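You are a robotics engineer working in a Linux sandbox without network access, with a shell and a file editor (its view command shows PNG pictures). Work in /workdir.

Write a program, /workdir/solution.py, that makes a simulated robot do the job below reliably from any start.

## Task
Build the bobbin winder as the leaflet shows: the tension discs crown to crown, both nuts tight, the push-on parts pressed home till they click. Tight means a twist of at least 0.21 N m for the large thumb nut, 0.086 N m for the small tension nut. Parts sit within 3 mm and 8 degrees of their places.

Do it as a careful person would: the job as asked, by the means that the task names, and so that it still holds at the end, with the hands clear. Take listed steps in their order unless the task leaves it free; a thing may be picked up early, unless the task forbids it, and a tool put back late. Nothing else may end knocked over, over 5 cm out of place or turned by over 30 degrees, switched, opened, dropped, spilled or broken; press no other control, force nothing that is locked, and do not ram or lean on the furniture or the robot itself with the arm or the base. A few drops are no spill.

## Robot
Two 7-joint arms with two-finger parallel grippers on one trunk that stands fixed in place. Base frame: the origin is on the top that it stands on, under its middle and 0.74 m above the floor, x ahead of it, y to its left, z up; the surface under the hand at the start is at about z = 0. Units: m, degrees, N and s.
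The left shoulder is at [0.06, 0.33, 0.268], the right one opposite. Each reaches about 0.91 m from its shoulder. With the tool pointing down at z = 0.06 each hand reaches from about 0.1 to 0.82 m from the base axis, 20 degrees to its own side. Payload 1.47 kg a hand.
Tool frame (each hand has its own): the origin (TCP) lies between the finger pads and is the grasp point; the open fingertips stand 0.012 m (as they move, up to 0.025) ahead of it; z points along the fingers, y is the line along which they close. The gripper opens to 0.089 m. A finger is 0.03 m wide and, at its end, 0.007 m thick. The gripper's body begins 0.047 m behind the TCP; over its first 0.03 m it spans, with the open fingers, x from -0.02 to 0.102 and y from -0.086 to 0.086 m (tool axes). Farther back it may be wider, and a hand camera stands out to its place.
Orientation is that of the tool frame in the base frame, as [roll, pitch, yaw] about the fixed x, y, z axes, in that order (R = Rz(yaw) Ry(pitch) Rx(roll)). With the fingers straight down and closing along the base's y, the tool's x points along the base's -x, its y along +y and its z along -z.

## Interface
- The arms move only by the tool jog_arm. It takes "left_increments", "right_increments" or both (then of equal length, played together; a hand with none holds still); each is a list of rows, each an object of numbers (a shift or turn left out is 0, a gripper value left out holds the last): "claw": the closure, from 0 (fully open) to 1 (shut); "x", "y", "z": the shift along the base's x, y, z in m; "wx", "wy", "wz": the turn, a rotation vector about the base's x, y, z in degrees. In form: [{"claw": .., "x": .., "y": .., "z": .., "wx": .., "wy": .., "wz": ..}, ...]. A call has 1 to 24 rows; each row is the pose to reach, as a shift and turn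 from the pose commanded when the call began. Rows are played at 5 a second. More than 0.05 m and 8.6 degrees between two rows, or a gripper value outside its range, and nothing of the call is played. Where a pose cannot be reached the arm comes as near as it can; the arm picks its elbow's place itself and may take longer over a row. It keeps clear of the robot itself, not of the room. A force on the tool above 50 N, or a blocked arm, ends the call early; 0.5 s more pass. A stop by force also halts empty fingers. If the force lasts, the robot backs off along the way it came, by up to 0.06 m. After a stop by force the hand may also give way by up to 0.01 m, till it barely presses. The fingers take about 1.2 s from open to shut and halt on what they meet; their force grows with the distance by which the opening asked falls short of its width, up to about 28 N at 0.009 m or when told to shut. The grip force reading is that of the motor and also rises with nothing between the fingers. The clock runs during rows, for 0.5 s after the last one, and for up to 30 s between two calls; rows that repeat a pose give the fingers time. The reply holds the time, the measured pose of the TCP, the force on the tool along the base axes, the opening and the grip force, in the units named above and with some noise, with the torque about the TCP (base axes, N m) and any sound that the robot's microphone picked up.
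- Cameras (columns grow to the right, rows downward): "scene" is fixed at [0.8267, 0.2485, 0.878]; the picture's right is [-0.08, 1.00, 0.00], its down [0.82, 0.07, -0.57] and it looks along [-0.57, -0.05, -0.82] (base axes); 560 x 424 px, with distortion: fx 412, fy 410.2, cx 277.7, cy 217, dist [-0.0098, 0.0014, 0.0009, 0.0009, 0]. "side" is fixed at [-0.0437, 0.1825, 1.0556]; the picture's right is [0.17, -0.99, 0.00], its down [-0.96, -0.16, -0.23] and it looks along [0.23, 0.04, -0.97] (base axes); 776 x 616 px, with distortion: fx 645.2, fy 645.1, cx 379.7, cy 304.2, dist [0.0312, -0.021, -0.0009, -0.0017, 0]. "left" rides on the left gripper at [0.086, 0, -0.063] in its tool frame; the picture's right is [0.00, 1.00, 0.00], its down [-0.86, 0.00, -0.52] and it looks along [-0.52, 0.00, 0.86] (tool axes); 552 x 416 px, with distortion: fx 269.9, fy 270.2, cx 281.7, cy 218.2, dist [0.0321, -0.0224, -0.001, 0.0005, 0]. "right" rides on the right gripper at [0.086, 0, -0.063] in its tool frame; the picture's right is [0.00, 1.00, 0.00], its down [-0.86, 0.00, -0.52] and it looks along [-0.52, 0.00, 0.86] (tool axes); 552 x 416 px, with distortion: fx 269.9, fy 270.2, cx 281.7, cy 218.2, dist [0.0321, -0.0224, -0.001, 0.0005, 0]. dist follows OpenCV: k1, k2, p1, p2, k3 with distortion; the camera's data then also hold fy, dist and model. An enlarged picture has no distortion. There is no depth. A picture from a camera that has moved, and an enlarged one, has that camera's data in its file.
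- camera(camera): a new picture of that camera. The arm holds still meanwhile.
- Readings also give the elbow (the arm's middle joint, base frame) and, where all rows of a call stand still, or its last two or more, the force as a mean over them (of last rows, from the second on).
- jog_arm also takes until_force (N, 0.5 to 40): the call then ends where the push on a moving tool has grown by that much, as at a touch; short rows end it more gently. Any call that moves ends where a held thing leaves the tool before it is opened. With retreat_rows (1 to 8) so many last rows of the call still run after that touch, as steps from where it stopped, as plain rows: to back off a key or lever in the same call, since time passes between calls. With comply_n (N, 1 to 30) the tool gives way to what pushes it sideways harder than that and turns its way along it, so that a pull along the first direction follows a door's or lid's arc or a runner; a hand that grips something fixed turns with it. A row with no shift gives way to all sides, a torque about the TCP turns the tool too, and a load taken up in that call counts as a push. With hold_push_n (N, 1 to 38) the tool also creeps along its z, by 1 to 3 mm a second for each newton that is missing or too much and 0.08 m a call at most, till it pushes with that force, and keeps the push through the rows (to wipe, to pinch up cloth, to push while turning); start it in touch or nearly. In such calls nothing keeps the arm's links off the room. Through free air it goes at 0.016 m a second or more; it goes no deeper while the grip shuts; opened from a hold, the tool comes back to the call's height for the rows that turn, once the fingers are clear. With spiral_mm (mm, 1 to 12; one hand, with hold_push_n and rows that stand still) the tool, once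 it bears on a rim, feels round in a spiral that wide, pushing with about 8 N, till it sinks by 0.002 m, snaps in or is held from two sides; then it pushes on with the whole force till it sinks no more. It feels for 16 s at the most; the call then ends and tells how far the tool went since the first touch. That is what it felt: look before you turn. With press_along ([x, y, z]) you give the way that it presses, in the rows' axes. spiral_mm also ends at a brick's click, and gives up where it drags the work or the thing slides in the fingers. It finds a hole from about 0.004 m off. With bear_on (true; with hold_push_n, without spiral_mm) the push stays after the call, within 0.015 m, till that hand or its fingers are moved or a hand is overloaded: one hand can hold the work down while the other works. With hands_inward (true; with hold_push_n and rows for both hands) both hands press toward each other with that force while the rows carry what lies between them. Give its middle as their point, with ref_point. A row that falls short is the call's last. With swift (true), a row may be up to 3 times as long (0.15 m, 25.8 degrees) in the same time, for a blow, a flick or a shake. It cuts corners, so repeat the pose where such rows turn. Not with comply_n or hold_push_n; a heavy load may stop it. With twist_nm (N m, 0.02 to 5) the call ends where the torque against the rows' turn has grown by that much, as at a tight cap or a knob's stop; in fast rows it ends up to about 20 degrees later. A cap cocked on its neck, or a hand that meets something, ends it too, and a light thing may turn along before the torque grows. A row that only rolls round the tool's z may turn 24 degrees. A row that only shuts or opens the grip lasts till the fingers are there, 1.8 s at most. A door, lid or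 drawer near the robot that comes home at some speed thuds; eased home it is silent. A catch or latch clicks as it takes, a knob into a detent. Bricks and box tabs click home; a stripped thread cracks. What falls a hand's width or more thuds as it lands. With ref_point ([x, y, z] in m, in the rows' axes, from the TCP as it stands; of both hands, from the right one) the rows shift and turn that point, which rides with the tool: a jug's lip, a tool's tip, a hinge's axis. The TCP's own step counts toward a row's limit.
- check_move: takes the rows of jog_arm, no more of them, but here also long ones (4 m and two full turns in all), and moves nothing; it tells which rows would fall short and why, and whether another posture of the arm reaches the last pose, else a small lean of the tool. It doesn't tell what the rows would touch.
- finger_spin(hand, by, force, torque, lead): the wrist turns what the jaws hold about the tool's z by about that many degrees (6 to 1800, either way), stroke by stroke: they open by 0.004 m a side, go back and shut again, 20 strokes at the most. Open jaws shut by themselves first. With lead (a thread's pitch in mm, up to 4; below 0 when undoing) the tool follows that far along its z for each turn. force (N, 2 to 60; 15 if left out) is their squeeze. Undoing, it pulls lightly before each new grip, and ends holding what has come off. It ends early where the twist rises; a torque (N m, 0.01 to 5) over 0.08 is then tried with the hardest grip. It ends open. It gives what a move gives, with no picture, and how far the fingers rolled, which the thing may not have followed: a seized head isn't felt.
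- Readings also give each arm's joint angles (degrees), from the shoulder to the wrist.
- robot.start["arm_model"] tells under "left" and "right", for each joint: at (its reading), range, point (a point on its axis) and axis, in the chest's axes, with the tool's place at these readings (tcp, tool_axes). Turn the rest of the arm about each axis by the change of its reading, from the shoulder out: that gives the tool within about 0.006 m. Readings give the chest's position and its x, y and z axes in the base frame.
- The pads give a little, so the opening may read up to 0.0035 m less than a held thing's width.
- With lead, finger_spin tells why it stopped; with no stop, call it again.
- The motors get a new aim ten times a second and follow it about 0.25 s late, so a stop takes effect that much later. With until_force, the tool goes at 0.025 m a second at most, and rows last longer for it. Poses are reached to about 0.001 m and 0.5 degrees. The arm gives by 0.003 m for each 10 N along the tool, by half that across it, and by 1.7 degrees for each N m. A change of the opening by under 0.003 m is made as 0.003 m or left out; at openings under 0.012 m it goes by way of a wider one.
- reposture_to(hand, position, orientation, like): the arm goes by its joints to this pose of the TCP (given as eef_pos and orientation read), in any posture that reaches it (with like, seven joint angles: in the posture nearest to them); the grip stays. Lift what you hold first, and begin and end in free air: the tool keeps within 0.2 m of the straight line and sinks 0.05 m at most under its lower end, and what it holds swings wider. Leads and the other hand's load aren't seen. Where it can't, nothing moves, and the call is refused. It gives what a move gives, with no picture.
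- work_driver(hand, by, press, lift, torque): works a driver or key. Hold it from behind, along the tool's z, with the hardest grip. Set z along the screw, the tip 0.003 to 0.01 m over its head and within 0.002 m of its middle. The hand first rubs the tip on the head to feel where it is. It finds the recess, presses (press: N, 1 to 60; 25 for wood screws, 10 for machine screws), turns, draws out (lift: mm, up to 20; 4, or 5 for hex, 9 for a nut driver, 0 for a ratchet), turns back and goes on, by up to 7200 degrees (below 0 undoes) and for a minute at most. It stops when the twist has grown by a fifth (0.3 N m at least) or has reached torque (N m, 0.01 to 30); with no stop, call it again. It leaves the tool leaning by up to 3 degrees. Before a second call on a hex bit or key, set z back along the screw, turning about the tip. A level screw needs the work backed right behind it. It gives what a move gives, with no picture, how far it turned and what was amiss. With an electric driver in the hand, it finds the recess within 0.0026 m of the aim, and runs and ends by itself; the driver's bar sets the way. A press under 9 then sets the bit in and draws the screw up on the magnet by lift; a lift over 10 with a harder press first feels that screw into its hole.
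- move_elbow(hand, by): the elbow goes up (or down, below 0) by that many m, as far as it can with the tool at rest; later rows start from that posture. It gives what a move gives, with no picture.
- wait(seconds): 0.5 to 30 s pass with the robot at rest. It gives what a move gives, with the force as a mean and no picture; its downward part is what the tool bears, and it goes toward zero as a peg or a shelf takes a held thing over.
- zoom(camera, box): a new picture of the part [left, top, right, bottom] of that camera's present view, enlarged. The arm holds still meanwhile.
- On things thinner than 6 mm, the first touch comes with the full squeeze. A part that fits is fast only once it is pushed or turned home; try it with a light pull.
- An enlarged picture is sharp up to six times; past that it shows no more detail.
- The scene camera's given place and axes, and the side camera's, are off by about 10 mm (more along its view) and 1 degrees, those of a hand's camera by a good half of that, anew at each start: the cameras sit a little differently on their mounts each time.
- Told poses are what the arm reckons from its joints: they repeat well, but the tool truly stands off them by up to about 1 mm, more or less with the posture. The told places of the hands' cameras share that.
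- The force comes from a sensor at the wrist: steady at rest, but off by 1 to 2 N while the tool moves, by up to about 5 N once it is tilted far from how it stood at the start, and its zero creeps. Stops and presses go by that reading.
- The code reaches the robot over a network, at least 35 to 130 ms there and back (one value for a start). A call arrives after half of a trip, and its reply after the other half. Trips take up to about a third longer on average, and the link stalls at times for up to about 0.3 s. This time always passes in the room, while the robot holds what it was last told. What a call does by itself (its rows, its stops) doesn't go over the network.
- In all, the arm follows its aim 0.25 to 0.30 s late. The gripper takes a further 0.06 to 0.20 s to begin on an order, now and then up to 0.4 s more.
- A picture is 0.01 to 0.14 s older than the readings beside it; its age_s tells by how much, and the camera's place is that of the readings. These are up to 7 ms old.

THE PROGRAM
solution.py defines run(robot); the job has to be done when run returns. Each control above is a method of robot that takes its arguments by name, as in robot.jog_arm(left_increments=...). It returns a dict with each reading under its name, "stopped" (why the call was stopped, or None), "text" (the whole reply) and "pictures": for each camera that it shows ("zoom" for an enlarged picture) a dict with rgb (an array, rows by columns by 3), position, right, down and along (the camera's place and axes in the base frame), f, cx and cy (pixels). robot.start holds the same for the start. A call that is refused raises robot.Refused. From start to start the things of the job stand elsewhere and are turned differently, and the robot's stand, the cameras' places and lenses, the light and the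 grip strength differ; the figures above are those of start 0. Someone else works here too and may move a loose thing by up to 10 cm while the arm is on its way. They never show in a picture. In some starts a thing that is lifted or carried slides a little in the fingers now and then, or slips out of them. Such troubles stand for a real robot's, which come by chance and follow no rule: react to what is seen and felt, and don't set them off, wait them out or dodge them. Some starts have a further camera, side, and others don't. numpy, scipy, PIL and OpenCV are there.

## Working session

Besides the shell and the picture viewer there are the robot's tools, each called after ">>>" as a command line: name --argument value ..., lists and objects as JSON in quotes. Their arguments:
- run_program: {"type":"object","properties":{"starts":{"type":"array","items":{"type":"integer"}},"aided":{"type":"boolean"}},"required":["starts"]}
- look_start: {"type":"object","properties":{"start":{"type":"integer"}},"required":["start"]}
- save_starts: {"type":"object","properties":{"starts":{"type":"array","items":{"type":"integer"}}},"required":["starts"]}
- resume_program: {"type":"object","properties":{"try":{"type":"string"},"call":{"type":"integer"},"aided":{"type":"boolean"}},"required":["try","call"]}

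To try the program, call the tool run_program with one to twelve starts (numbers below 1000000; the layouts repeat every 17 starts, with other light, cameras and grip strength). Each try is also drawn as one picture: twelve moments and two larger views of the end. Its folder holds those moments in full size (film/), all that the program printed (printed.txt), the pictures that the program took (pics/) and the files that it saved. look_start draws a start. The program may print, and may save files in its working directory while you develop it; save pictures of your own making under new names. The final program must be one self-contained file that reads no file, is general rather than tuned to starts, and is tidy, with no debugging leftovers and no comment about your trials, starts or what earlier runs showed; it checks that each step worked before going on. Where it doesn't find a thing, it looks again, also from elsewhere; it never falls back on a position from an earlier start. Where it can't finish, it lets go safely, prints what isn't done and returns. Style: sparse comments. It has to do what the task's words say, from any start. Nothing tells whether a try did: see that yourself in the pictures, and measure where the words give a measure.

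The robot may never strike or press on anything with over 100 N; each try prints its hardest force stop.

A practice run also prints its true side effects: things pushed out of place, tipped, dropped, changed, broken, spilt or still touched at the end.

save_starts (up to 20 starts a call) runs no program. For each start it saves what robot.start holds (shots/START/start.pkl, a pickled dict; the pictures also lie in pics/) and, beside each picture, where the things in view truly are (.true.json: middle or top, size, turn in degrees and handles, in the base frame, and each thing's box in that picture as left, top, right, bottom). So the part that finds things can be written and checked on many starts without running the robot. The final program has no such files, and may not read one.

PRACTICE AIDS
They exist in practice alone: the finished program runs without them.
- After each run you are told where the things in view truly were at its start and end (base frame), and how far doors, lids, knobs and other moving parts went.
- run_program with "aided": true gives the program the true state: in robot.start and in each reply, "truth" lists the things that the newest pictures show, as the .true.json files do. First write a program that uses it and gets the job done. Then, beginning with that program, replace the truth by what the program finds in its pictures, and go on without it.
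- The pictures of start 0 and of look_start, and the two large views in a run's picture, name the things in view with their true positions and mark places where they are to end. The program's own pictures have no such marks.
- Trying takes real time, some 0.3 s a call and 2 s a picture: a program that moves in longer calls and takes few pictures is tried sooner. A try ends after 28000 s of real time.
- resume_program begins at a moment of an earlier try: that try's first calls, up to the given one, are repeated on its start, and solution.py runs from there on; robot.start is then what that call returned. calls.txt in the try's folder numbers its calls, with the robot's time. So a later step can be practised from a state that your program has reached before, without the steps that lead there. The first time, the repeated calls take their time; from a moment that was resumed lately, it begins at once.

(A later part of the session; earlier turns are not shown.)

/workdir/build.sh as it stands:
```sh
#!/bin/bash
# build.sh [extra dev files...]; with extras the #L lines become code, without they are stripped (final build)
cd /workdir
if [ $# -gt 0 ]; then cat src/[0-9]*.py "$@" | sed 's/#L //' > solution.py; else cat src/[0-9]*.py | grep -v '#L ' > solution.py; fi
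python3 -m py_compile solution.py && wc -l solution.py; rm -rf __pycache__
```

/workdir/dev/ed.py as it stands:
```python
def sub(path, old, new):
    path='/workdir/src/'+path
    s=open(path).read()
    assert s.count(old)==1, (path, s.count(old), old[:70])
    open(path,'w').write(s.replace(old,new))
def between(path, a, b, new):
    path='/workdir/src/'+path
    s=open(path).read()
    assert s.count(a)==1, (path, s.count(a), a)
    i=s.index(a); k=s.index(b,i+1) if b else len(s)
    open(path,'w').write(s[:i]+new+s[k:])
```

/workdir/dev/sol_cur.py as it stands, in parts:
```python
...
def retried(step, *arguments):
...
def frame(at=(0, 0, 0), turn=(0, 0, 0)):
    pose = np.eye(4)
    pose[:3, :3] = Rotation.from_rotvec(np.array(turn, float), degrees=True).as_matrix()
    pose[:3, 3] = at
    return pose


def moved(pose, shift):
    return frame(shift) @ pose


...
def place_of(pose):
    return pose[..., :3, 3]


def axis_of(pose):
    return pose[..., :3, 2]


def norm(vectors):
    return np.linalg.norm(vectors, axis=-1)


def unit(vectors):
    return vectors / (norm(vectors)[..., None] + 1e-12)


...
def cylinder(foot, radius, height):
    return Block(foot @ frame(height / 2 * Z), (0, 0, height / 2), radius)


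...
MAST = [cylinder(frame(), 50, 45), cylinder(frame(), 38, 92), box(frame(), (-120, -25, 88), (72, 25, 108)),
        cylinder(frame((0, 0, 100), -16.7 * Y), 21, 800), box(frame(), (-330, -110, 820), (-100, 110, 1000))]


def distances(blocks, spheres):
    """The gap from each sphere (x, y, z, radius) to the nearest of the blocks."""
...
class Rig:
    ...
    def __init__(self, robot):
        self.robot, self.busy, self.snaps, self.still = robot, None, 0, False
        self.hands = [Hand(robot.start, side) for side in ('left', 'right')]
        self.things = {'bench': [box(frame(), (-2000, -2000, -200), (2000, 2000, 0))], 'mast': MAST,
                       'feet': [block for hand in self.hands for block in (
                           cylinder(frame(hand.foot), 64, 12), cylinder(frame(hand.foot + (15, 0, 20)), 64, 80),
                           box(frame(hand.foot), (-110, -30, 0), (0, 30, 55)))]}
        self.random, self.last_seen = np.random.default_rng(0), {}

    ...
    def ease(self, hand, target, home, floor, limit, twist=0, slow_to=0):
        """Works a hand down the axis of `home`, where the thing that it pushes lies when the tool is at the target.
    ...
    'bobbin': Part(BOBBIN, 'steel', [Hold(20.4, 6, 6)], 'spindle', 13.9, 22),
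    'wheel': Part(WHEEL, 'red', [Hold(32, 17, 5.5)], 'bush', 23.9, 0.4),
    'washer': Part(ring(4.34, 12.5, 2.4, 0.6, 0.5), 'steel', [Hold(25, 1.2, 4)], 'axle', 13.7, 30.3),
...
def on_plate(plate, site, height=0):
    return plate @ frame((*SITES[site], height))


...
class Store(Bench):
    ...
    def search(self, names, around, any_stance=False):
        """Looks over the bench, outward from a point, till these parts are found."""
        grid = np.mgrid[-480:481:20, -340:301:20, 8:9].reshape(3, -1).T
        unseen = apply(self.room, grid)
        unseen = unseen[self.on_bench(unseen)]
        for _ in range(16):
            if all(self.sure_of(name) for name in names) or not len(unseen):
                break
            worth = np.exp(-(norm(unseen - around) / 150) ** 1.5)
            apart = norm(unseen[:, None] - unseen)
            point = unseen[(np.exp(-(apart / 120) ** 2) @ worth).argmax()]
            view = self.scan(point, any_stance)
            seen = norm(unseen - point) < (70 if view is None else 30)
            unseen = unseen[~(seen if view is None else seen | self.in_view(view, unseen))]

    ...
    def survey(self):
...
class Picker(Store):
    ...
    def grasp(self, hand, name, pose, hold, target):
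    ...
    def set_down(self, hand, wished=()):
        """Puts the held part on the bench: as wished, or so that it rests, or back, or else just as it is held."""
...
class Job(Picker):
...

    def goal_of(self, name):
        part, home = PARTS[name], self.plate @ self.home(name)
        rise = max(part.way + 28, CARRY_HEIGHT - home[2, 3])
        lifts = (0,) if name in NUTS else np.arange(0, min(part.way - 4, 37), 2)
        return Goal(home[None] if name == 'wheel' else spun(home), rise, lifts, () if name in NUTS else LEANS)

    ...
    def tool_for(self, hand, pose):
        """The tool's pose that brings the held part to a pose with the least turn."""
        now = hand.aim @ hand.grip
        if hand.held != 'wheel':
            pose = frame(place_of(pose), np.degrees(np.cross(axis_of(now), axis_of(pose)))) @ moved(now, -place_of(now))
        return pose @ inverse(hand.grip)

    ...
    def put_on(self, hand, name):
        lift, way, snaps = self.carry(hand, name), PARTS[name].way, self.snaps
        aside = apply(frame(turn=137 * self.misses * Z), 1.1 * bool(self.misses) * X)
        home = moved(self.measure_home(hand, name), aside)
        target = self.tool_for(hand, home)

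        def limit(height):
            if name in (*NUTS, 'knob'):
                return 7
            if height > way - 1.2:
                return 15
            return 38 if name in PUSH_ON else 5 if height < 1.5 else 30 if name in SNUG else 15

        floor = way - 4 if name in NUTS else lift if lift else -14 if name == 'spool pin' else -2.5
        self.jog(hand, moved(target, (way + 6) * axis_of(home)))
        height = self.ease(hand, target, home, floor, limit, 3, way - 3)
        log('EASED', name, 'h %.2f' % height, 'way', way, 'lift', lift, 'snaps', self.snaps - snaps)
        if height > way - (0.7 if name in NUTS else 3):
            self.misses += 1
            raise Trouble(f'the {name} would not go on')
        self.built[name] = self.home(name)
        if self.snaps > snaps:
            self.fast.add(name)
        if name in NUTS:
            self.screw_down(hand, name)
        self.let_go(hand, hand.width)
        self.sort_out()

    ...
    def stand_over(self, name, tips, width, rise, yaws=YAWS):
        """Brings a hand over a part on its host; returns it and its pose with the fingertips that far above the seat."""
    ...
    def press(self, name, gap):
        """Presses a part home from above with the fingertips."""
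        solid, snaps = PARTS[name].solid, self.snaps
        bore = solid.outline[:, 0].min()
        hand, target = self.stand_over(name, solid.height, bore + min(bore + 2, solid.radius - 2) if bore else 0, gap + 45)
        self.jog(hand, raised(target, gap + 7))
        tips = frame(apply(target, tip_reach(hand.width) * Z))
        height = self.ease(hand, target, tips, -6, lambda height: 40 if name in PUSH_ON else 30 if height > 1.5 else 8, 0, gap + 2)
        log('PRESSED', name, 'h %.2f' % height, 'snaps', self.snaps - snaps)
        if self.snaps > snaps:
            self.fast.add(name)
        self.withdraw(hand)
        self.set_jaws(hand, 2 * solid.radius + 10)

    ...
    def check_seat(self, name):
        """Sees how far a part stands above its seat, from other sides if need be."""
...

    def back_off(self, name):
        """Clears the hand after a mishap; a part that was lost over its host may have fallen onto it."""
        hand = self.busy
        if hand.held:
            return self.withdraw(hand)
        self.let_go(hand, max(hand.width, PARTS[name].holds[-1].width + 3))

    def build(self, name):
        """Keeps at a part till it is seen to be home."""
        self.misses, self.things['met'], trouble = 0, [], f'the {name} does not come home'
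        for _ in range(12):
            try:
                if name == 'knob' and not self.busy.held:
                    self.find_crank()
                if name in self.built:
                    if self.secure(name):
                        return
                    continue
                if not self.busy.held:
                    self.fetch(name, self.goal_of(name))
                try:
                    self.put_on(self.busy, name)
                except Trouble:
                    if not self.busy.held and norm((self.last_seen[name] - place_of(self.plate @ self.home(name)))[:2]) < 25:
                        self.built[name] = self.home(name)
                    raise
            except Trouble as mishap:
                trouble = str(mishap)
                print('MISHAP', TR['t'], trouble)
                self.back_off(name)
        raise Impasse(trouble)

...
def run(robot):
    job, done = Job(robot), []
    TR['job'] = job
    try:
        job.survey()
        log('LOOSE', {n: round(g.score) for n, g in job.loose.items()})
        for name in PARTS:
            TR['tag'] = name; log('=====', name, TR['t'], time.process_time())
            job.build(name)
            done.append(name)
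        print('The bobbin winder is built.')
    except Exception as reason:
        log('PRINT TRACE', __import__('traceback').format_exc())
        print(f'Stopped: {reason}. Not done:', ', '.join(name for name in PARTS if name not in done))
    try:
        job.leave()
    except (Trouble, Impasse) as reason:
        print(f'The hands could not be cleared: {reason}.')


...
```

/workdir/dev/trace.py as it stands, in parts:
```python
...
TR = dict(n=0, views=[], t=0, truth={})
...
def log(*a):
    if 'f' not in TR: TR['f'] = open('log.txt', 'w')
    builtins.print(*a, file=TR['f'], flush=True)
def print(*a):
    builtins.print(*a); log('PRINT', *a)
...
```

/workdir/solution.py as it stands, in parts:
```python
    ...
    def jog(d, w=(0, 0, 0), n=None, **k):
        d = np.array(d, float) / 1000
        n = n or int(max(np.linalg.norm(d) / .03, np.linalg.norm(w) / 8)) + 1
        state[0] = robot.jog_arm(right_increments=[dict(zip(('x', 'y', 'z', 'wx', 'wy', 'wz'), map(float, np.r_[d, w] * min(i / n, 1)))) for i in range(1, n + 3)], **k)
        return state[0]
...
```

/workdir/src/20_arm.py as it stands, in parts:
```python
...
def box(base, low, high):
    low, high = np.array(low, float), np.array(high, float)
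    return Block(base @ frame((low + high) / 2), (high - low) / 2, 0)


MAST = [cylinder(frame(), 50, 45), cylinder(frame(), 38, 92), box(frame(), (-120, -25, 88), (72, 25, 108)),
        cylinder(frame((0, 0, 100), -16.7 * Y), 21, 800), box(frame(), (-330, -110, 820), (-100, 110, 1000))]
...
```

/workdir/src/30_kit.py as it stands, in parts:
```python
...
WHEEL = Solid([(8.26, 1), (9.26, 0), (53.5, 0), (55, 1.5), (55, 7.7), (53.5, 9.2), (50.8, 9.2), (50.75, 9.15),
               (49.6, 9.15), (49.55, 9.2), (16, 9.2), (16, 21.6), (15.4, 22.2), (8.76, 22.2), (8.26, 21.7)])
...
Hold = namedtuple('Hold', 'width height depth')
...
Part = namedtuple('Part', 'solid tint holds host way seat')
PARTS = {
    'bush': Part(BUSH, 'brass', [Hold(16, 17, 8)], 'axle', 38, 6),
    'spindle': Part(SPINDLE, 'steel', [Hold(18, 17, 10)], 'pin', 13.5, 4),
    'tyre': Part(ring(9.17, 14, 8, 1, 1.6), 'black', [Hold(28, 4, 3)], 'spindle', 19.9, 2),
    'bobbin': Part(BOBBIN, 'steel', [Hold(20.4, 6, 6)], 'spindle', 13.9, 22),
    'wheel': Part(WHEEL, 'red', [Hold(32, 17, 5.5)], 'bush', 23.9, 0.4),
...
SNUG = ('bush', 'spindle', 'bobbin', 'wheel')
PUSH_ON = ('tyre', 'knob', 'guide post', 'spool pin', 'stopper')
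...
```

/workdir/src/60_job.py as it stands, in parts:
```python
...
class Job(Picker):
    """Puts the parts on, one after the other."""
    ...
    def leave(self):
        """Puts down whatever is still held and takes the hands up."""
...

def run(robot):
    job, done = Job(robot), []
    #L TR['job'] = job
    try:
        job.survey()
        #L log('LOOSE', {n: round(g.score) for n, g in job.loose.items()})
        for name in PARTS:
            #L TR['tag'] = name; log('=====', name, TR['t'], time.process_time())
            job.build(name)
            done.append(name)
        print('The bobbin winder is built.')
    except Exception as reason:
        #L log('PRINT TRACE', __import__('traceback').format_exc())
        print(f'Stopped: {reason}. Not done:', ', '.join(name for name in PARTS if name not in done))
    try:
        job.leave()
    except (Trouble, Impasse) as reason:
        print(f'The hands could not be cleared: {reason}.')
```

```bash
cd /workdir && cat src/10_vision.py
```

```text
# ---------------------------------------------------------------- seeing

CAMERA_AT = np.array([86.0, 0, -63])
CAMERA = frame(CAMERA_AT, -31.15 * Y) @ frame(turn=90 * Z)
FINGER_HALF_WIDTH = 15


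def tip_reach(width):
    """How far the fingertips stand ahead of the TCP at this opening."""
    return np.sqrt(55 ** 2 - (width / 2 - 9) ** 2) - 29.7


class Solid:
    """A body of revolution, given by its outline in (radius, height), counterclockwise."""
    GRAIN = 0.1

    def __init__(self, outline):
        self.outline = np.array(outline, float)
        self.radius, self.height = self.outline.max(0)
        self.sides = np.roll(self.outline, -1, 0) - self.outline
        self.normals = unit(self.sides[:, ::-1] * [1, -1])
        mask = np.zeros((int(self.height / self.GRAIN) + 9, int(self.radius / self.GRAIN) + 5), np.uint8)
        cv2.fillPoly(mask, [np.round(self.outline / self.GRAIN + [0, 4]).astype(np.int32)], 1)
        self.mask = cv2.erode(mask, np.ones((3, 3), np.uint8)) > 0
        self.middle = (np.average(rows, weights=columns) - 4) * self.GRAIN * Z
        self.traced, self.stances = {}, self.find_stances()

    def find_stances(self):
        """The poses in which the body rests on a level, with its middle over the origin."""
        hull = cv2.convexHull(np.vstack([self.outline, self.outline * [-1, 1]]).astype(np.float32))[:, 0]
        found = []
        for a, b in zip(hull - self.middle[::2], np.roll(hull, -1, 0) - self.middle[::2]):
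            along = unit(b - a)
            down = a - along * (a @ along)
            if down[0] > -1e-3 and -(a @ along) > 1 < b @ along and norm(b - a) > 0.3 * norm(down):
                tilt = np.degrees(np.arctan2(abs(down[0]), -down[1]))
                found.append(frame(norm(down) * Z, tilt * Y) @ frame(-self.middle))
        return sorted(found, key=lambda pose: -pose[2, 2])

    def edges(self, eye):
        """Points, tangents and lengths of the rims and silhouettes that face an eye."""
        sight = eye - self.middle
        key = (int(angle_between(sight, Z) / 1.5), round(8 * np.log(norm(sight))))
        if key not in self.traced:
            slope = np.radians(1.5 * key[0] + 0.75)
            self.traced[key] = self.trace(self.middle + np.exp(key[1] / 8) * (np.sin(slope) * X + np.cos(slope) * Z))
        points, tangents, weights = self.traced[key]
        toward = unit(sight * [1, 1, 0] + 1e-6 * X)
        axes = np.array([toward, [-toward[1], toward[0], 0], Z])
        return points @ axes, tangents @ axes, weights

    def trace(self, eye):
        found = []
        for i, (r, z) in enumerate(self.outline):
            before, after, side = self.normals[i - 1], self.normals[i], self.sides[i]
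            if r > 0.1:
                count = int(np.clip(4 * r, 24, 96))
                angles = np.arange(count) * 2 * np.pi / count
                out = np.c_[np.cos(angles), np.sin(angles), 0 * angles]
                rim = r * out + z * Z
                front = [((eye - rim) * (n[0] * out + n[1] * Z)).sum(1) > 0 for n in (before, after)]
                crease = 0.4 * (before @ after < 0.85)
                weight = (front[0] != front[1]) + crease * (front[0] & front[1])
                found.append((rim, np.cross(Z, out), weight * 2 * np.pi * r / count))
            cosine = (after[0] * r + after[1] * (z - eye[2])) / (after[0] * np.hypot(*eye[:2]) + 1e-9)
            if abs(cosine) < 1 and r + side[0] / 2 > 0.1:
                count = int(norm(side) / 1.5) + 1
                line = self.outline[i] + (np.arange(count)[:, None] + 0.5) / count * side
                for angle in np.arctan2(eye[1], eye[0]) + np.arccos(cosine) * np.array([-1, 1]):
                    plane = np.array([[np.cos(angle), np.sin(angle), 0], Z])
                    found.append((line @ plane, np.tile(unit(side) @ plane, (count, 1)),
                                  np.full(count, norm(side) / count)))
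        points, tangents, weights = (np.concatenate(part) for part in zip(*found))
        keep = np.flatnonzero(weights > 0)
        keep = keep[~self.blocks(points[keep], eye)]
        return points[keep], tangents[keep], weights[keep]

    def blocks(self, points, eye):
        """Whether the body lies between each point and the eye."""
        rays = unit(eye - points)
        nearest = ((self.height / 2 * Z - points) * rays).sum(1)
        span = np.hypot(self.radius, self.height / 2)
        first = np.maximum(nearest - span, 0.4)
        steps = first[:, None] + np.maximum(nearest + span - first, 0)[:, None] * np.linspace(0, 1, 80)
        x, y, z = (points.T[..., None] + rays.T[..., None] * steps) / self.GRAIN
        rows = np.clip(z + 4.5, 0, self.mask.shape[0] - 1).astype(int)
        columns = np.minimum(np.sqrt(x * x + y * y) + 0.5, self.mask.shape[1] - 1).astype(int)
        return self.mask[rows, columns].any(1)


class Slab:
    """A flat board, with its origin in the middle of its top."""
    radius = 0

    def __init__(self, length, width, height):
        self.half, self.height = np.array([length, width, 0]) / 2, height

    def edges(self, eye):
        found = []
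        for out, along in ((X, Y), (-X, Y), (Y, X), (-Y, X)):
            line = out * self.half + np.linspace(-0.92, 0.92, 40)[:, None] * along * self.half
            facing, length = (eye - line[0]) @ out > 0, along @ self.half / 40
            found.append((line, np.tile(along, (40, 1)), np.full(40, length * (0.3 if facing else 1))))
            if facing:
                found.append((line - self.height * Z, np.tile(along, (40, 1)), np.full(40, length / 2)))
        return [np.concatenate(part) for part in zip(*found)]

    def blocks(self, points, eye):
        return np.zeros(len(points), bool)


class View:
    """A pinhole picture; of a hand camera also with the tool's pose and opening."""

    def __init__(self, picture, mount=np.eye(4), tool=None, width=None):
        self.rgb = np.asarray(picture['rgb'], np.float32)
        self.smooth = cv2.GaussianBlur(self.rgb, (0, 0), 0.9)
        self.f, self.centre = picture['f'], np.array([picture['cx'], picture['cy']])
        self.size = np.array(self.rgb.shape[1::-1])
        self.told = frame(1000 * np.asarray(picture['position']))
        axes = np.c_[picture['right'], picture['down'], picture['along']]
        self.told[:3, :3] = Rotation.from_matrix(axes).as_matrix()
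        self.tool, self.width, self.maps = tool, width, None
        if tool is not None:
            self.tool = frame(place_of(tool))
            self.tool[:3, :3] = self.told[:3, :3] @ CAMERA[:3, :3].T
            self.told = self.tool @ CAMERA
        self.set_mount(mount)

    def set_mount(self, mount):
        self.pose = self.told @ mount
        self.eye, self.back = place_of(self.pose), inverse(self.pose)

    def pixels(self, local):
        return local[..., :2] / np.maximum(local[..., 2:], 1) * self.f + self.centre

    def project(self, points):
        return self.pixels(apply(self.back, points))

    def on_level(self, pixel, z):
        ray = self.pose[:3, :3] @ np.r_[(pixel - self.centre) / self.f, 1]
        return self.eye + ray * (z - self.eye[2]) / min(ray[2], -1e-3)

    def scale_at(self, point):
        return self.f / apply(self.back, point)[2]

    def shows(self, points, margin=0):
        """Whether the points lie in the picture and not behind the camera's own fingers."""
        pixels = self.project(points)
        shown = ((pixels > 3 - margin) & (pixels < self.size - 4 + margin)).all(-1)
        if self.tool is not None:
            rays = apply(inverse(self.tool), points) - CAMERA_AT
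            for x in np.linspace(-1, 1, 3) * FINGER_HALF_WIDTH:
                share = (x - CAMERA_AT[0]) / np.minimum(rays[..., 0], -1e-6)
                at = CAMERA_AT + share[..., None] * rays
                shown &= ~((share < 1) & (abs(at[..., 1]) > self.width / 2 + 1.5)
                           & (abs(at[..., 1]) < self.width / 2 + 14 + np.maximum(-at[..., 2], 0))
                           & (at[..., 2] < tip_reach(self.width) + 1))
        return shown

    def sample(self, pixels):
        grid = pixels.reshape(len(pixels), -1, 2).astype(np.float32)
        colours = cv2.remap(self.smooth, grid[..., 0], grid[..., 1], cv2.INTER_CUBIC, borderMode=cv2.BORDER_REPLICATE)
        return np.maximum(colours, 0).reshape(*pixels.shape[:-1], 3)

    def edge_offsets(self, pixels, normals, reach):
        """Along each normal, the offset of the likeliest edge and how clear that edge is."""
        steps = np.arange(-reach - 1, reach + 1.01, 0.5)
        along = normals[:, ::-1] * [-1, 1]
        grid = (pixels[:, None, None] + steps[:, None, None] * normals[:, None, None]
                + np.array([-1.5, 0, 1.5])[:, None] * along[:, None, None])
        colours = self.sample(grid).mean(2)
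        slope = norm(colours[:, 2:] - colours[:, :-2]) / (colours.mean((1, 2))[:, None] + 20)
        peak = (slope[:, 1:-1] >= slope[:, 2:]) & (slope[:, 1:-1] > slope[:, :-2])
        steps = steps[2:-2]
        best = (np.sqrt(slope[:, 1:-1]) * peak * np.exp(-0.5 * (steps / (0.6 * reach)) ** 2)).argmax(1)
        rows = np.arange(len(pixels))
        a, b, c = (slope[rows, best + k] for k in range(3))
        offsets = steps[best] + 0.5 * np.clip(0.5 * (a - c) / np.minimum(a - 2 * b + c, -1e-9), -1, 1)
        return offsets, np.clip((b - 0.03) / 0.06, 0, 1) * peak[rows, best]

    def outline(self, solid, pose, others=(), margin=0):
        """The visible edges of a body: its own points, their pixels, normals and lengths."""
        points, tangents, weights = solid.edges(apply(inverse(pose), self.eye))
        world = apply(pose, points)
        keep = self.shows(world, margin)
        for other, other_pose in others:
            back = inverse(other_pose)
            keep[keep] = ~other.blocks(apply(back, world[keep]), apply(back, self.eye))
        pixels = self.project(world[keep])
        along = unit(self.project(apply(pose, points + 0.1 * tangents)[keep]) - pixels)
        return points[keep], pixels, along[:, ::-1] * [-1, 1], weights[keep]

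    def support(self, solid, pose, others=(), slack=0.25):
        """The share of a body's outline that lies on edges, and the outline's length."""
        _, pixels, normals, weights = self.outline(solid, pose, others)
        if len(pixels) < 8:
            return 0.0, 0.0
        reach = max(1.2, slack * self.scale_at(place_of(pose)))
        offsets, clear = self.edge_offsets(pixels, normals, np.ceil(2 * reach))
        return float((weights * clear) @ (abs(offsets) < reach) / weights.sum()), float(weights.sum())

    def edge_maps(self):
        """For eight directions, how clearly each pixel of a coarse copy lies on an edge."""
        if self.maps is None:
            shrink = min(1, 2.2 / self.scale_at(self.on_level(self.size / 2, 10)))
            small = cv2.GaussianBlur(cv2.resize(self.rgb, None, None, shrink, shrink, cv2.INTER_AREA), (0, 0), 0.7)
            dx, dy = (cv2.Sobel(np.log(small + 20), -1, *order, scale=1 / 8) for order in ((1, 0), (0, 1)))
            xx, xy, yy = (dx * dx).sum(2), (dx * dy).sum(2), (dy * dy).sum(2)
            floor, maps = 0.012 + 2 * np.median(np.sqrt(xx + yy)), []
            for angle in np.arange(8) * np.pi / 4:
                along = (xx - yy) * np.cos(angle) + 2 * xy * np.sin(angle)
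                energy = np.maximum(along - 0.4 * (xx + yy), 0).astype(np.float32)
                maps.append(np.pad(cv2.GaussianBlur(energy / (energy + floor ** 2), (0, 0), 0.8) - 0.3, 120))
            self.maps = shrink, np.array(maps, np.float32)
        return self.maps

    def slide(self, solid, pose, reach, others=()):
        """Slides a body on its level to where most of its outline lies on edges; returns that length and the pose."""
        shrink, maps = self.edge_maps()
        middle = apply(pose, solid.middle)
        span = int(min(reach * self.scale_at(middle) * shrink, 59))
        _, pixels, normals, weights = self.outline(solid, pose, others, margin=span / shrink)
        if len(pixels) < 8:
            return -np.inf, pose
        directions = np.round(np.arctan2(normals[:, 1], normals[:, 0]) * 8 / np.pi).astype(int) % 8
        columns, rows = np.round((pixels.T + 0.5) * shrink - 0.5).astype(int) + 120 - span
        windows = np.lib.stride_tricks.sliding_window_view(maps, (2 * span + 1,) * 2, (1, 2))
        scores = np.einsum('n,nij->ij', weights.astype(np.float32), windows[directions, rows, columns])
        row, column = np.unravel_index(scores.argmax(), scores.shape)
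        shift = (np.array([column, row]) - span) / shrink
        return float(scores.max()), moved(pose, self.on_level(self.project(middle) + shift, middle[2]) - middle)

    def colours_in(self, solid, pose):
        """A sample of the pixels inside a body's outline."""
        mask = np.zeros(self.rgb.shape[:2], np.uint8)
        cv2.fillConvexPoly(mask, cv2.convexHull(self.outline(solid, pose, margin=300)[1].astype(np.int32)), 1)
        return self.smooth[mask > 0][::7]

    def from_above(self, base, us, vs, z=0, hidden=None):
        """The picture laid onto a level, on a grid of a frame, and where the picture shows that level."""
        grid = apply(base, np.dstack([*np.meshgrid(us, vs), np.zeros((len(vs), len(us)))]))
        grid[..., 2] = z
        return self.sample(self.project(grid)), self.shows(grid) & (True if hidden is None else ~hidden(grid))


def fit(bodies, start, sigma, reaches, others=()):
    """Moves the parameters x till the outlines of bodies(x) = [(view, solid, pose), ...] lie on edges."""
    start, x = np.array(start, float), np.array(start, float)
    prior = np.diag(1 / np.array(sigma, float) ** 2)
    for reach in reaches:
        matches, listed = [], bodies(x)
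        for index, (view, solid, pose) in enumerate(listed):
            near = [(s, p) for v, s, p in listed if v is view and p is not pose] + list(others)
            near = [(s, p) for s, p in near if norm(place_of(p - pose)[:2]) < s.radius + solid.radius + s.height]
            points, pixels, normals, weights = view.outline(solid, pose, near)
            if len(points):
                scale = view.scale_at(place_of(pose))
                span = max(2.5, np.ceil(reach * scale))
                offsets, clear = view.edge_offsets(pixels, normals, span)
                matches.append((index, points, normals, pixels + normals * offsets[:, None],
                                weights * clear, np.full(len(points), span)))
        if not matches:
            break

        def misses(values):
            now = bodies(values)
            return np.concatenate([((now[i][0].project(apply(now[i][2], points)) - goal) * normals).sum(1)
                                   for i, points, normals, goal, _, _ in matches])

        weights, spans = (np.concatenate([match[k] for match in matches]) for k in (4, 5))
        miss = misses(x)
        slopes = np.array([(misses(x + 1e-3 * e) - miss) / 1e-3 for e in np.eye(len(x))]).T
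        step = np.zeros(len(x))
        for _ in range(8):
            trust = 2 * weights / spans ** 2 / (1 + ((miss + slopes @ step) / (0.35 * spans)) ** 2) ** 2
            step = -np.linalg.solve(slopes.T @ (slopes * trust[:, None]) + prior,
                                    slopes.T @ (trust * miss) + prior @ (x - start))
        x = x + step
    return x


def fit_from_afar(bodies, start, sigma, reach):
    """Like fit, but looks for each body by itself within this reach and goes by those that agree."""
    start, sigma, found = np.array(start, float), np.array(sigma, float), []
    for index, (view, solid, pose) in enumerate(bodies(start)):
        score, pose = view.slide(solid, pose, reach)
        if score > 2:
            found.append((index, view.project(apply(pose, solid.middle)), view.scale_at(place_of(pose))))

    def misses(x):
        now = bodies(x)
        return np.array([(now[i][0].project(apply(now[i][2], now[i][1].middle)) - pixel) / scale
                         for i, pixel, scale in found]).reshape(-1, 2)

    x = start
    for slack in np.geomspace(reach, 1.5, 12):
        miss = misses(x)
        trust = np.repeat(1 / (1 + (norm(miss) / slack) ** 2) ** 2, 2)
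        slopes = np.array([(misses(x + 1e-3 * e) - miss).ravel() / 1e-3 for e in np.eye(len(x))])
        x = x - np.linalg.solve(slopes * trust @ slopes.T + np.diag(sigma ** -2),
                                slopes * trust @ miss.ravel() + (x - start) / sigma ** 2)
    return x


def find_dark_slab(view, slab, z, hidden=None):
    """The contrast and pose of the best rectangle of this size that is darker than what lies round it."""
    middle, half = view.on_level(view.size / 2, z), 200
    grain = np.clip(1.5 / view.scale_at(middle), 1.5, 3.5)
    steps = np.arange(-half, half + 1) * grain
    image, shown = view.from_above(frame(middle), steps, steps, z, hidden)
    light = np.where(shown, np.log(image[..., :2].mean(2) + 8), np.nan).astype(np.float32)
    a, b = np.round(slab.half[:2] / grain).astype(int)
    best = (-1, None)
    for yaw in np.arange(0, 180, 2.0):
        warp = cv2.getRotationMatrix2D((half, half), yaw, 1)
        turned = cv2.warpAffine(light, warp, light.shape, borderValue=np.nan)
        score = 0
        for axis, offset, length in ((1, a, (1, 2 * b)), (0, b, (2 * a, 1))):
            for side in (-1, 1):
                rise = np.roll(turned, -side * (offset + 4), axis) - np.roll(turned, -side * (offset - 2), axis)
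                score = score + cv2.blur(np.nan_to_num(np.clip(rise, -0.2, 0.5)), length) * max(length)
        score = cv2.GaussianBlur(score / (2 * (a + b)), (0, 0), 1.5)
        row, column = np.unravel_index(score.argmax(), score.shape)
        if score[row, column] > best[0]:
            best = (float(score[row, column]), frame(middle, yaw * Z) @ frame((steps[column], steps[row], 0)))
    return best


def round_spots(view, size):
    """Pixels where edges of all directions gather within about size pixels; the strongest first."""
    light = np.log(view.smooth + 25)
    dx, dy = (cv2.Sobel(light, -1, *order, scale=1 / 8) for order in ((1, 0), (0, 1)))
    strength = np.sqrt((dx * dx + dy * dy).sum(2))
    floor = 2.5 * np.median(strength)
    gain = np.clip((strength - floor) / (floor + 0.02), 0, 1) / (strength ** 2 + 1e-9)
    xx, xy, yy = (cv2.GaussianBlur((a * b).sum(2) * gain, (0, 0), size) for a, b in ((dx, dx), (dx, dy), (dy, dy)))
    least = (xx + yy) / 2 - np.hypot((xx - yy) / 2, xy)
    window = np.ones((int(2.5 * size) | 1,) * 2, np.uint8)
    rows, columns = np.nonzero((least == cv2.dilate(least, window)) & (least > 0.015))
    return np.c_[columns, rows][np.argsort(-least[rows, columns])]
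```

```bash
cd /workdir && cat dev/summ.py dev/sec.sh; dev/sec.sh 24 27 "large nut" 220 | grep -v "ease h" | head -70
```

```text
import sys,re,glob
for d in sorted(glob.glob(f'/workdir/runs/{int(sys.argv[1]):03d}_*')):
    if len(sys.argv)>2 and d.split('start')[-1] not in sys.argv[2:]: continue
    snaps={}; tw={}; last={}; part=None; misc=[]; maxf=0; wheel=''
    for l in open(d+'/log.txt'):
        if l.startswith('====='): part=re.match(r'===== ([a-z ]+) ',l)[1]
        m=re.match(r'(EASED|PRESSED) ([a-z ]+) h (\S+).*snaps (\d+)',l)
        if m and m[2] in ('tyre','knob','guide post','spool pin','stopper'): snaps.setdefault(m[2],[]).append(m[1][0]+m[4])
        elif m and m[1]=='PRESSED': misc.append('press '+m[2]+' '+m[3])
        m=re.match(r'TWISTS ([a-z ]+) \[(.*)\] over seat (\S+)',l)
        if m: tw.setdefault(m[1],[]).append((max(map(float,m[2].split())),float(m[3])))
        m=re.match(r'CHECK ([a-z ]+) \[(.*)\] (\S+)',l)
        if m: last[m[1]]=(list(map(float,m[2].split())),float(m[3]))
        if l.startswith('REARRANGE'): misc.append(' '.join(l.split()[:3]))
        if l.startswith('WHEEL'): wheel=l[l.index('tilt'):].strip()
        if 'heard' in l and re.search(r'thud|crack|clatter',l): misc.append(part+':'+re.search(r'heard[^/]*',l)[0].strip())
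    odd={n:(round(x[2],1),round((x[3]**2+x[4]**2)**.5,1),s) for n,(x,s) in last.items() if abs(x[2])>1.2 or (x[3]**2+x[4]**2)**.5>4}
    print(d.split('start')[-1],' '.join(f"{n[:7]}:{''.join(v)}" for n,v in snaps.items()),'|',tw,'|',odd,'|',wheel,'|',misc)
#!/bin/bash
# sec.sh run start part [width]
awk -v p="===== $3" 'index($0,"===== ")==1{on=(index($0,p)==1)} on' /workdir/runs/$(printf %03d $1)_start$2/log.txt | grep -v '^left_\|^right_\|^chest\|^t:\|^truth' | sed 's/left_increments://;s/right_increments://;s/jog_arm/jog/;s/  */ /g' | cut -c1-${4:-210}
===== large nut 448.3 62.537427729
 [451.6] reposture_to hand:left like:[-24, -35, -40, 165, -18, 61, -149] -> [172.6 490.3 90.4] w32.4 F [-0.1 -1. 0.2] dq 1.0 | 
 [453.4] jog 2r:claw=0.00 -> [172.8 490.1 90.3] w88.8 F [ 0.1 -1. 0.1] | 
 [454.4] wait seconds:0.5 -> [172.8 490.1 90.3] w88.8 F [-0.1 -1.2 -0.2] | 
 view 111 left at [162. 451. 8.] 200
 view 112 left at [162. 451. 8.] 52.800000000000004
 seen [162. 451. 8.] [('large nut', 59, np.float64(0.58), 0, [162.2, 451.4, 8.4])]
 [461.2] reposture_to hand:left like:[-27, -39, -40, 167, -12, 69, -143] -> [162.9 451.8 98.6] w88.8 F [ 0. -0.8 0. ] dq 1.0 | 
 [463.1] jog 2r:claw=0.56 -> [162.9 451.6 98.5] w39.6 F [ 0.3 -0.7 0.1] | 
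 [464.1] wait seconds:0.5 -> [162.9 451.6 98.5] w39.6 F [ 0. -0.7 0. ] | 
 view 113 left at [162. 451. 8.] 52.800000000000004
 seen [162. 451. 8.] [('large nut', 63, np.float64(0.61), 0, [162.2, 450.5, 8.4])]
PICK large nut left cost 7.3 lean 26 off [-0. -0.83 -0. ] [-0. 0. 0.] grip [-12.95 0. 28.16]
 [465.4] jog 2r:y=-0.83 z=-47.04 wx=-0.00 wy=0.00 -> [162.3 451. 51.7] w39.2 F [-0.2 -0.9 0.5] | 
 [467.0] jog 5r:z=-17.96 until_force:4 -> [162.8 450.8 34.2] w39.2 F [-0.2 -1. 0.1] | 
 [468.2] jog 3r:z=-3.00 until_force:3 -> [162.6 450.9 30.5] w39.2 F [ 0. -1. 0.4] | 
 [470.0] jog 3r:claw=1.00 -> [162.6 450.9 30.5] w26.8 F [ 0.1 -0.8 0.4] | 
 [471.1] wait seconds:0.5 -> [162.6 450.9 30.5] w26.8 F [-0.1 -0.7 0.4] | 
 view 114 left at [162. 451. 8.] 50.0
GRIP large nut rest [ 0.23 0.14 0.05 0.03 -0.08 0.42] 0.55
 [472.2] jog 2r:z=6.00 -> [163.2 451.1 37.1] w26.8 F [-0.1 -1.5 -0.5] | 
 [473.2] jog 2r:z=62.00 -> [162.5 450.8 99.1] w26.8 F [ 0.1 -0.7 -0.2] | 
REARRANGE large nut 0.00010539188933049876 -> 6.832908798837714e-12 [124.69 40.3 0. ]
 [476.1] reposture_to hand:left like:[63, -9, 0, 151, 26, 56, -140] -> [125.6 39.1 98.1] w26.8 F [-0.2 -0.8 -0.9] dq 1.0 | 
 [477.5] jog 2r:z=-54.00 -> [125.5 40.2 44.2] w26.8 F [-0.2 -0.9 -0.9] | 
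 [480.5] jog 11r:z=-15.50 until_force:3 -> [126. 39.8 30.6] w26.8 F [-0.8 -0.4 0.3] stopped in row 11 (left hand): the force on the tool changed by as much as was asked; the | 
 [481.9] jog 2r:claw=0.56 -> [126. 39.8 30.6] w39.2 F [-0.6 -0.5 -0.3] | 
 [482.9] jog 2r:z=67.95 -> [125.6 40.6 98.6] w39.2 F [-0.4 -0.6 -0.3] | 
 [485.6] reposture_to hand:left like:[134, -66, -37, 149, -33, 92, -138] -> [110.5 95.8 252.4] w39.2 F [-0.2 -0.8 0.2] dq 3.0 | 
 [487.4] jog 2r:claw=0.00 -> [110.6 95.9 252.5] w88.8 F [-0.1 -0.7 -0.1] | 
 [488.4] wait seconds:0.5 -> [110.6 95.9 252.5] w88.8 F [-0.2 -0.7 0.1] | 
 view 115 left at [125. 40. 8.] 300
 view 116 left at [130. 40. 8.] 80
 seen [130. 40. 8.] [('large nut', 59, np.float64(0.6), 0, [126.2, 40.4, 8.4])]
 view 117 left at [203. 75. 20.] 80
 seen [203. 75. 20.] []
 view 118 left at [228. 15. 20.] 80
 seen [228. 15. 20.] []
 view 119 left at [202. 38. 20.] 80
 seen [202. 38. 20.] []
 view 120 left at [277. -96. 20.] 80
 seen [277. -96. 20.] []
 view 121 left at [ 207. -107. 20.] 80
 seen [ 207. -107. 20.] []
 view 122 left at [282. -40. 20.] 80
 seen [282. -40. 20.] []
 view 123 left at [ 80. 137. 8.] 80
 seen [ 80. 137. 8.] []
 view 124 left at [76. 11. 8.] 80
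 seen [76. 11. 8.] []
 view 125 left at [202. 152. 8.] 80
 seen [202. 152. 8.] []
 view 126 left at [31. 46. 8.] 80
 seen [31. 46. 8.] []
 view 127 left at [105. 142. 8.] 80
 seen [105. 142. 8.] []
 [495.7] reposture_to hand:left like:[77, -25, 0, 160, 0, 45, -119] -> [126.5 40.6 122.1] w88.8 F [-0.2 -0.6 0.5] dq 0.0 | 
 [496.6] reposture_to hand:left like:[77, -21, 0, 162, 0, 39, -119] -> [126. 39.9 97.4] w88.8 F [-0.6 -0.6 -0.1] dq 1.0 | 
 [498.3] jog 2r:claw=0.56 -> [126. 40.1 97.3] w39.2 F [-0.7 -0.4 -0.3] | 
 [499.4] wait seconds:0.5 -> [126. 40.1 97.3] w39.2 F [-0.5 -0.7 0. ] | 
 view 128 left at [126. 40. 8.] 52.800000000000004
 seen [126. 40. 8.] [('large nut', 73, np.float64(0.67), 0, [125.3, 40.3, 8.4])]
PICK large nut left cost 4.1 lean 0 off [-0.87 -0.09 -0. ] [-0. 0. 0.] grip [ 0. 0. 29.07]
 [500.7] jog 2r:x=-0.87 y=-0.09 z=-49.00 wy=0.00 -> [124.4 40.8 47.6] w39.2 F [-0.4 -0.4 0. ] | 
 [502.3] jog 5r:z=-16.00 until_force:4 -> [125.3 40. 32.2] w39.2 F [-0.1 -0.5 -0.3] | 
 [503.7] jog 4r:z=-3.00 until_force:3 -> [125.1 40.1 29. ] w39.2 F [-0.5 -0.8 -0.1] | 
 [505.7] jog 3r:claw=1.00 -> [125.1 40. 29.1] w28.0 F [ 0. -0.8 0.1] | 
 [506.8] wait seconds:0.5 -> [125.1 40. 29.1] w28.0 F [ 0. -0.8 0. ] | 
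 view 129 left at [125. 40. 8.] 50.0
GRIP large nut rest [0. 0.11 0.1 0.1 0.41 0.03] 0.63
```

```bash
cd /workdir && cat dev/ed.py && cd dev && python3 - <<'EOF'
from ed import *
sub('20_arm', """        self.things = {'bench': [box(frame(), (-2000, -2000, -200), (2000, 2000, 0))], 'mast': MAST,
                       'feet': [block for hand in self.hands for block in (
                           cylinder(frame(hand.foot), 64, 12), cylinder(frame(hand.foot + (15, 0, 20)), 64, 80),
                           box(frame(hand.foot), (-110, -30, 0), (0, 30, 55)))]}
""", """        self.things = {'bench': [box(frame(), (-2000, -2000, -200), (2000, 2000, 0))], 'mast': MAST,
                       'feet': [block._replace(pose=moved(block.pose, hand.foot)) for hand in self.hands for block in FOOT]}
""")
sub('20_arm', """        cylinder(frame((0, 0, 100), -16.7 * Y), 21, 800), box(frame(), (-330, -110, 820), (-100, 110, 1000))]
""", """        cylinder(frame((0, 0, 100), -16.7 * Y), 21, 800), box(frame(), (-330, -110, 820), (-100, 110, 1000))]
BULGE = cylinder(frame((15.5, 0, 20)), 63.5, 80)
FOOT = [cylinder(frame(), 64, 12), BULGE, box(frame(), (-110, -30, 0), (0, 30, 55))]
""")
sub('30_kit', "'wheel': Part(WHEEL, 'red', [Hold(32, 17, 5.5)], 'bush', 23.9, 0.4),", "'wheel': Part(WHEEL, 'red', [Hold(32, 17, 5.5)], 'axle', 23.9, 6.4),")
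sub('60_job', """    def goal_of(self, name):
        part, home = PARTS[name], self.plate @ self.home(name)
        rise = max(part.way + 28, CARRY_HEIGHT - home[2, 3])
""", """    def detour(self, name):
        \"\"\"How far aside a part has to come down: the wheel's rim may reach an arm's foot, which overhangs its place.\"\"\"
        axle = place_of(on_plate(self.plate, 'axle'))
        away = min(((axle - hand.foot - place_of(BULGE.pose)) * [1, 1, 0] for hand in self.hands), key=norm)
        overlap = BULGE.rounding + WHEEL.radius - norm(away)
        return unit(away) * min(overlap + 1, 3.7) * (name == 'wheel' and overlap > 0)

    def goal_of(self, name):
        part, home = PARTS[name], moved(self.plate @ self.home(name), self.detour(name))
        rise = max(part.way + 28 + 35 * self.detour(name).any(), CARRY_HEIGHT - home[2, 3])
""")
sub('60_job', """        target = self.tool_for(hand, home)

        def limit""", """        target, detour = self.tool_for(hand, home), self.detour(name)

        def limit""")
sub('60_job', "30 if name in SNUG else 15", "36 if name in SNUG else 15")
sub('60_job', "lambda height: 40 if name in PUSH_ON else 30 if height > 1.5 else 8", "lambda height: 40 if name in PUSH_ON else 36 if height > 1.5 else 8")
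sub('60_job', """        self.jog(hand, moved(target, (way + 6) * axis_of(home)))
        height = self.ease""", """        if detour.any():
            self.jog(hand, moved(target, detour + 44 * Z), step=15)
            self.ease(hand, moved(target, detour), moved(home, detour), 8, lambda height: 5, 0, 32)
        else:
            self.jog(hand, moved(target, (way + 6) * axis_of(home)))
        height = self.ease""")
sub('60_job', """    def back_off(self, name):""", """    def take_off(self, name):
        \"\"\"Lifts a part off its host again and puts it on the bench.\"\"\"
        hold, hand = PARTS[name].holds[0], self.busy
        if hand.held is None and name in self.built:
            hand, target = self.stand_over(name, hold.height - hold.depth, hold.width + 11, PARTS[name].way + 28)
            try:
                self.grasp(hand, name, hand.plate @ self.built.pop(name), hold, target)
            except Trouble:
                self.back_off(name)
                self.built[name] = self.home(name)
                self.check_seat(name)
                raise
        if hand.held:
            self.set_down(hand)

    def back_off(self, name):""")
sub('60_job', """            job.build(name)
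            done.append(name)
""", """            if job.detour(name).any():
                print('The wheel cannot pass the foot of the arm on its bush, so the bush comes off and goes in after it.')
                done.remove('bush')
                retried(job.take_off, 'bush')
                job.build(name)
                job.build('bush')
                done.append('bush')
            job.build(name)
            done.append(name)
""")
sub('60_job', "for _ in range(12):\n            try:\n                if name == 'knob'", "for _ in range(16):\n            try:\n                if name == 'knob'")
EOF
cd .. && ./build.sh dev/trace.py
```

```text
def sub(path, old, new):
    path='/workdir/src/'+path
    s=open(path).read()
    assert s.count(old)==1, (path, s.count(old), old[:70])
    open(path,'w').write(s.replace(old,new))
def between(path, a, b, new):
    path='/workdir/src/'+path
    s=open(path).read()
    assert s.count(a)==1, (path, s.count(a), a)
    i=s.index(a); k=s.index(b,i+1) if b else len(s)
    open(path,'w').write(s[:i]+new+s[k:])
2136 solution.pyTraceback (most recent call last):
  File "<stdin>", line 2, in <module>
  File "/workdir/dev/ed.py", line 3, in sub
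    s=open(path).read()
      ~~~~^^^^^^
FileNotFoundError: [Errno 2] No such file or directory: '/workdir/src/20_arm'
```

```bash
cd /workdir/dev && python3 - <<'EOF'
from ed import *
sub('20_arm.py', """        self.things = {'bench': [box(frame(), (-2000, -2000, -200), (2000, 2000, 0))], 'mast': MAST,
                       'feet': [block for hand in self.hands for block in (
                           cylinder(frame(hand.foot), 64, 12), cylinder(frame(hand.foot + (15, 0, 20)), 64, 80),
                           box(frame(hand.foot), (-110, -30, 0), (0, 30, 55)))]}
""", """        feet = [block._replace(pose=moved(block.pose, hand.foot)) for hand in self.hands for block in FOOT]
        self.things = {'bench': [box(frame(), (-2000, -2000, -200), (2000, 2000, 0))], 'mast': MAST, 'feet': feet}
""")
sub('20_arm.py', """        cylinder(frame((0, 0, 100), -16.7 * Y), 21, 800), box(frame(), (-330, -110, 820), (-100, 110, 1000))]
""", """        cylinder(frame((0, 0, 100), -16.7 * Y), 21, 800), box(frame(), (-330, -110, 820), (-100, 110, 1000))]
BULGE = cylinder(frame((15.5, 0, 20)), 63.5, 80)
FOOT = [cylinder(frame(), 64, 12), BULGE, box(frame(), (-110, -30, 0), (0, 30, 55))]
""")
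sub('30_kit.py', "'wheel': Part(WHEEL, 'red', [Hold(32, 17, 5.5)], 'bush', 23.9, 0.4),", "'wheel': Part(WHEEL, 'red', [Hold(32, 17, 5.5)], 'axle', 23.9, 6.4),")
sub('60_job.py', """    def goal_of(self, name):
        part, home = PARTS[name], self.plate @ self.home(name)
        rise = max(part.way + 28, CARRY_HEIGHT - home[2, 3])
""", """    def detour(self, name):
        \"\"\"How far aside a part has to come down: an arm's foot may overhang the place of the wheel's rim.\"\"\"
        axle = place_of(on_plate(self.plate, 'axle'))
        away = min(((axle - hand.foot - place_of(BULGE.pose)) * [1, 1, 0] for hand in self.hands), key=norm)
        overlap = BULGE.rounding + WHEEL.radius - norm(away)
        return unit(away) * min(overlap + 1, 3.7) * (name == 'wheel' and overlap > 0)

    def goal_of(self, name):
        part, home = PARTS[name], moved(self.plate @ self.home(name), self.detour(name))
        rise = max(part.way + 28 + 35 * self.detour(name).any(), CARRY_HEIGHT - home[2, 3])
""")
sub('60_job.py', """        target = self.tool_for(hand, home)

        def limit""", """        target, detour = self.tool_for(hand, home), self.detour(name)

        def limit""")
sub('60_job.py', "30 if name in SNUG else 15", "36 if name in SNUG else 15")
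sub('60_job.py', "lambda height: 40 if name in PUSH_ON else 30 if height > 1.5 else 8", "lambda height: 40 if name in PUSH_ON else 36 if height > 1.5 else 8")
sub('60_job.py', """        self.jog(hand, moved(target, (way + 6) * axis_of(home)))
        height = self.ease""", """        if detour.any():
            self.jog(hand, moved(target, detour + 44 * Z), step=15)
            self.ease(hand, moved(target, detour), moved(home, detour), 8, lambda height: 5, 0, 32)
        else:
            self.jog(hand, moved(target, (way + 6) * axis_of(home)))
        height = self.ease""")
sub('60_job.py', """    def back_off(self, name):""", """    def take_off(self, name):
        \"\"\"Lifts a part off its host again and puts it on the bench.\"\"\"
        hold = PARTS[name].holds[0]
        if name in self.built:
            hand, target = self.stand_over(name, hold.height - hold.depth, hold.width + 11, PARTS[name].way + 28)
            try:
                self.grasp(hand, name, hand.plate @ self.built.pop(name), hold, target)
            except Trouble:
                self.back_off(name)
                self.built[name] = self.home(name)
                self.check_seat(name)
                raise
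        if self.busy.held:
            self.set_down(self.busy)

    def back_off(self, name):""")
between('60_job.py', "def run(robot):", "    try:\n        job.leave()", """def run(robot):
    job, todo = Job(robot), list(PARTS)
    #L TR['job'] = job
    try:
        job.survey()
        #L log('LOOSE', {n: round(g.score) for n, g in job.loose.items()})
        while todo:
            #L TR['tag'] = todo[0]; log('=====', todo[0], TR['t'], time.process_time())
            if job.detour(todo[0]).any():
                print("On its bush the wheel cannot pass the arm's foot, so the bush comes off and goes in after it.")
                todo.insert(1, 'bush')
                retried(job.take_off, 'bush')
            job.build(todo[0])
            del todo[0]
        print('The bobbin winder is built.')
    except Exception as reason:
        #L log('PRINT TRACE', __import__('traceback').format_exc())
        print(f'Stopped: {reason}. Not done:', ', '.join(todo))
""")
sub('60_job.py', "for _ in range(12):\n            try:\n                if name == 'knob'", "for _ in range(16):\n            try:\n                if name == 'knob'")
EOF
cd .. && ./build.sh dev/trace.py && tail -30 src/60_job.py
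```

```text
2166 solution.py
        for hand in self.hands:
            if hand.held:
                self.withdraw(hand)
                self.set_down(hand)
        if self.built:
            self.look([self.busy], apply(self.plate, 30 * Z), 340, 260, skip=PARTS)


def run(robot):
    job, todo = Job(robot), list(PARTS)
    #L TR['job'] = job
    try:
        job.survey()
        #L log('LOOSE', {n: round(g.score) for n, g in job.loose.items()})
        while todo:
            #L TR['tag'] = todo[0]; log('=====', todo[0], TR['t'], time.process_time())
            if job.detour(todo[0]).any():
                print("On its bush the wheel cannot pass the arm's foot, so the bush comes off and goes in after it.")
                todo.insert(1, 'bush')
                retried(job.take_off, 'bush')
            job.build(todo[0])
            del todo[0]
        print('The bobbin winder is built.')
    except Exception as reason:
        #L log('PRINT TRACE', __import__('traceback').format_exc())
        print(f'Stopped: {reason}. Not done:', ', '.join(todo))
    try:
        job.leave()
    except (Trouble, Impasse) as reason:
        print(f'The hands could not be cleared: {reason}.')
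```

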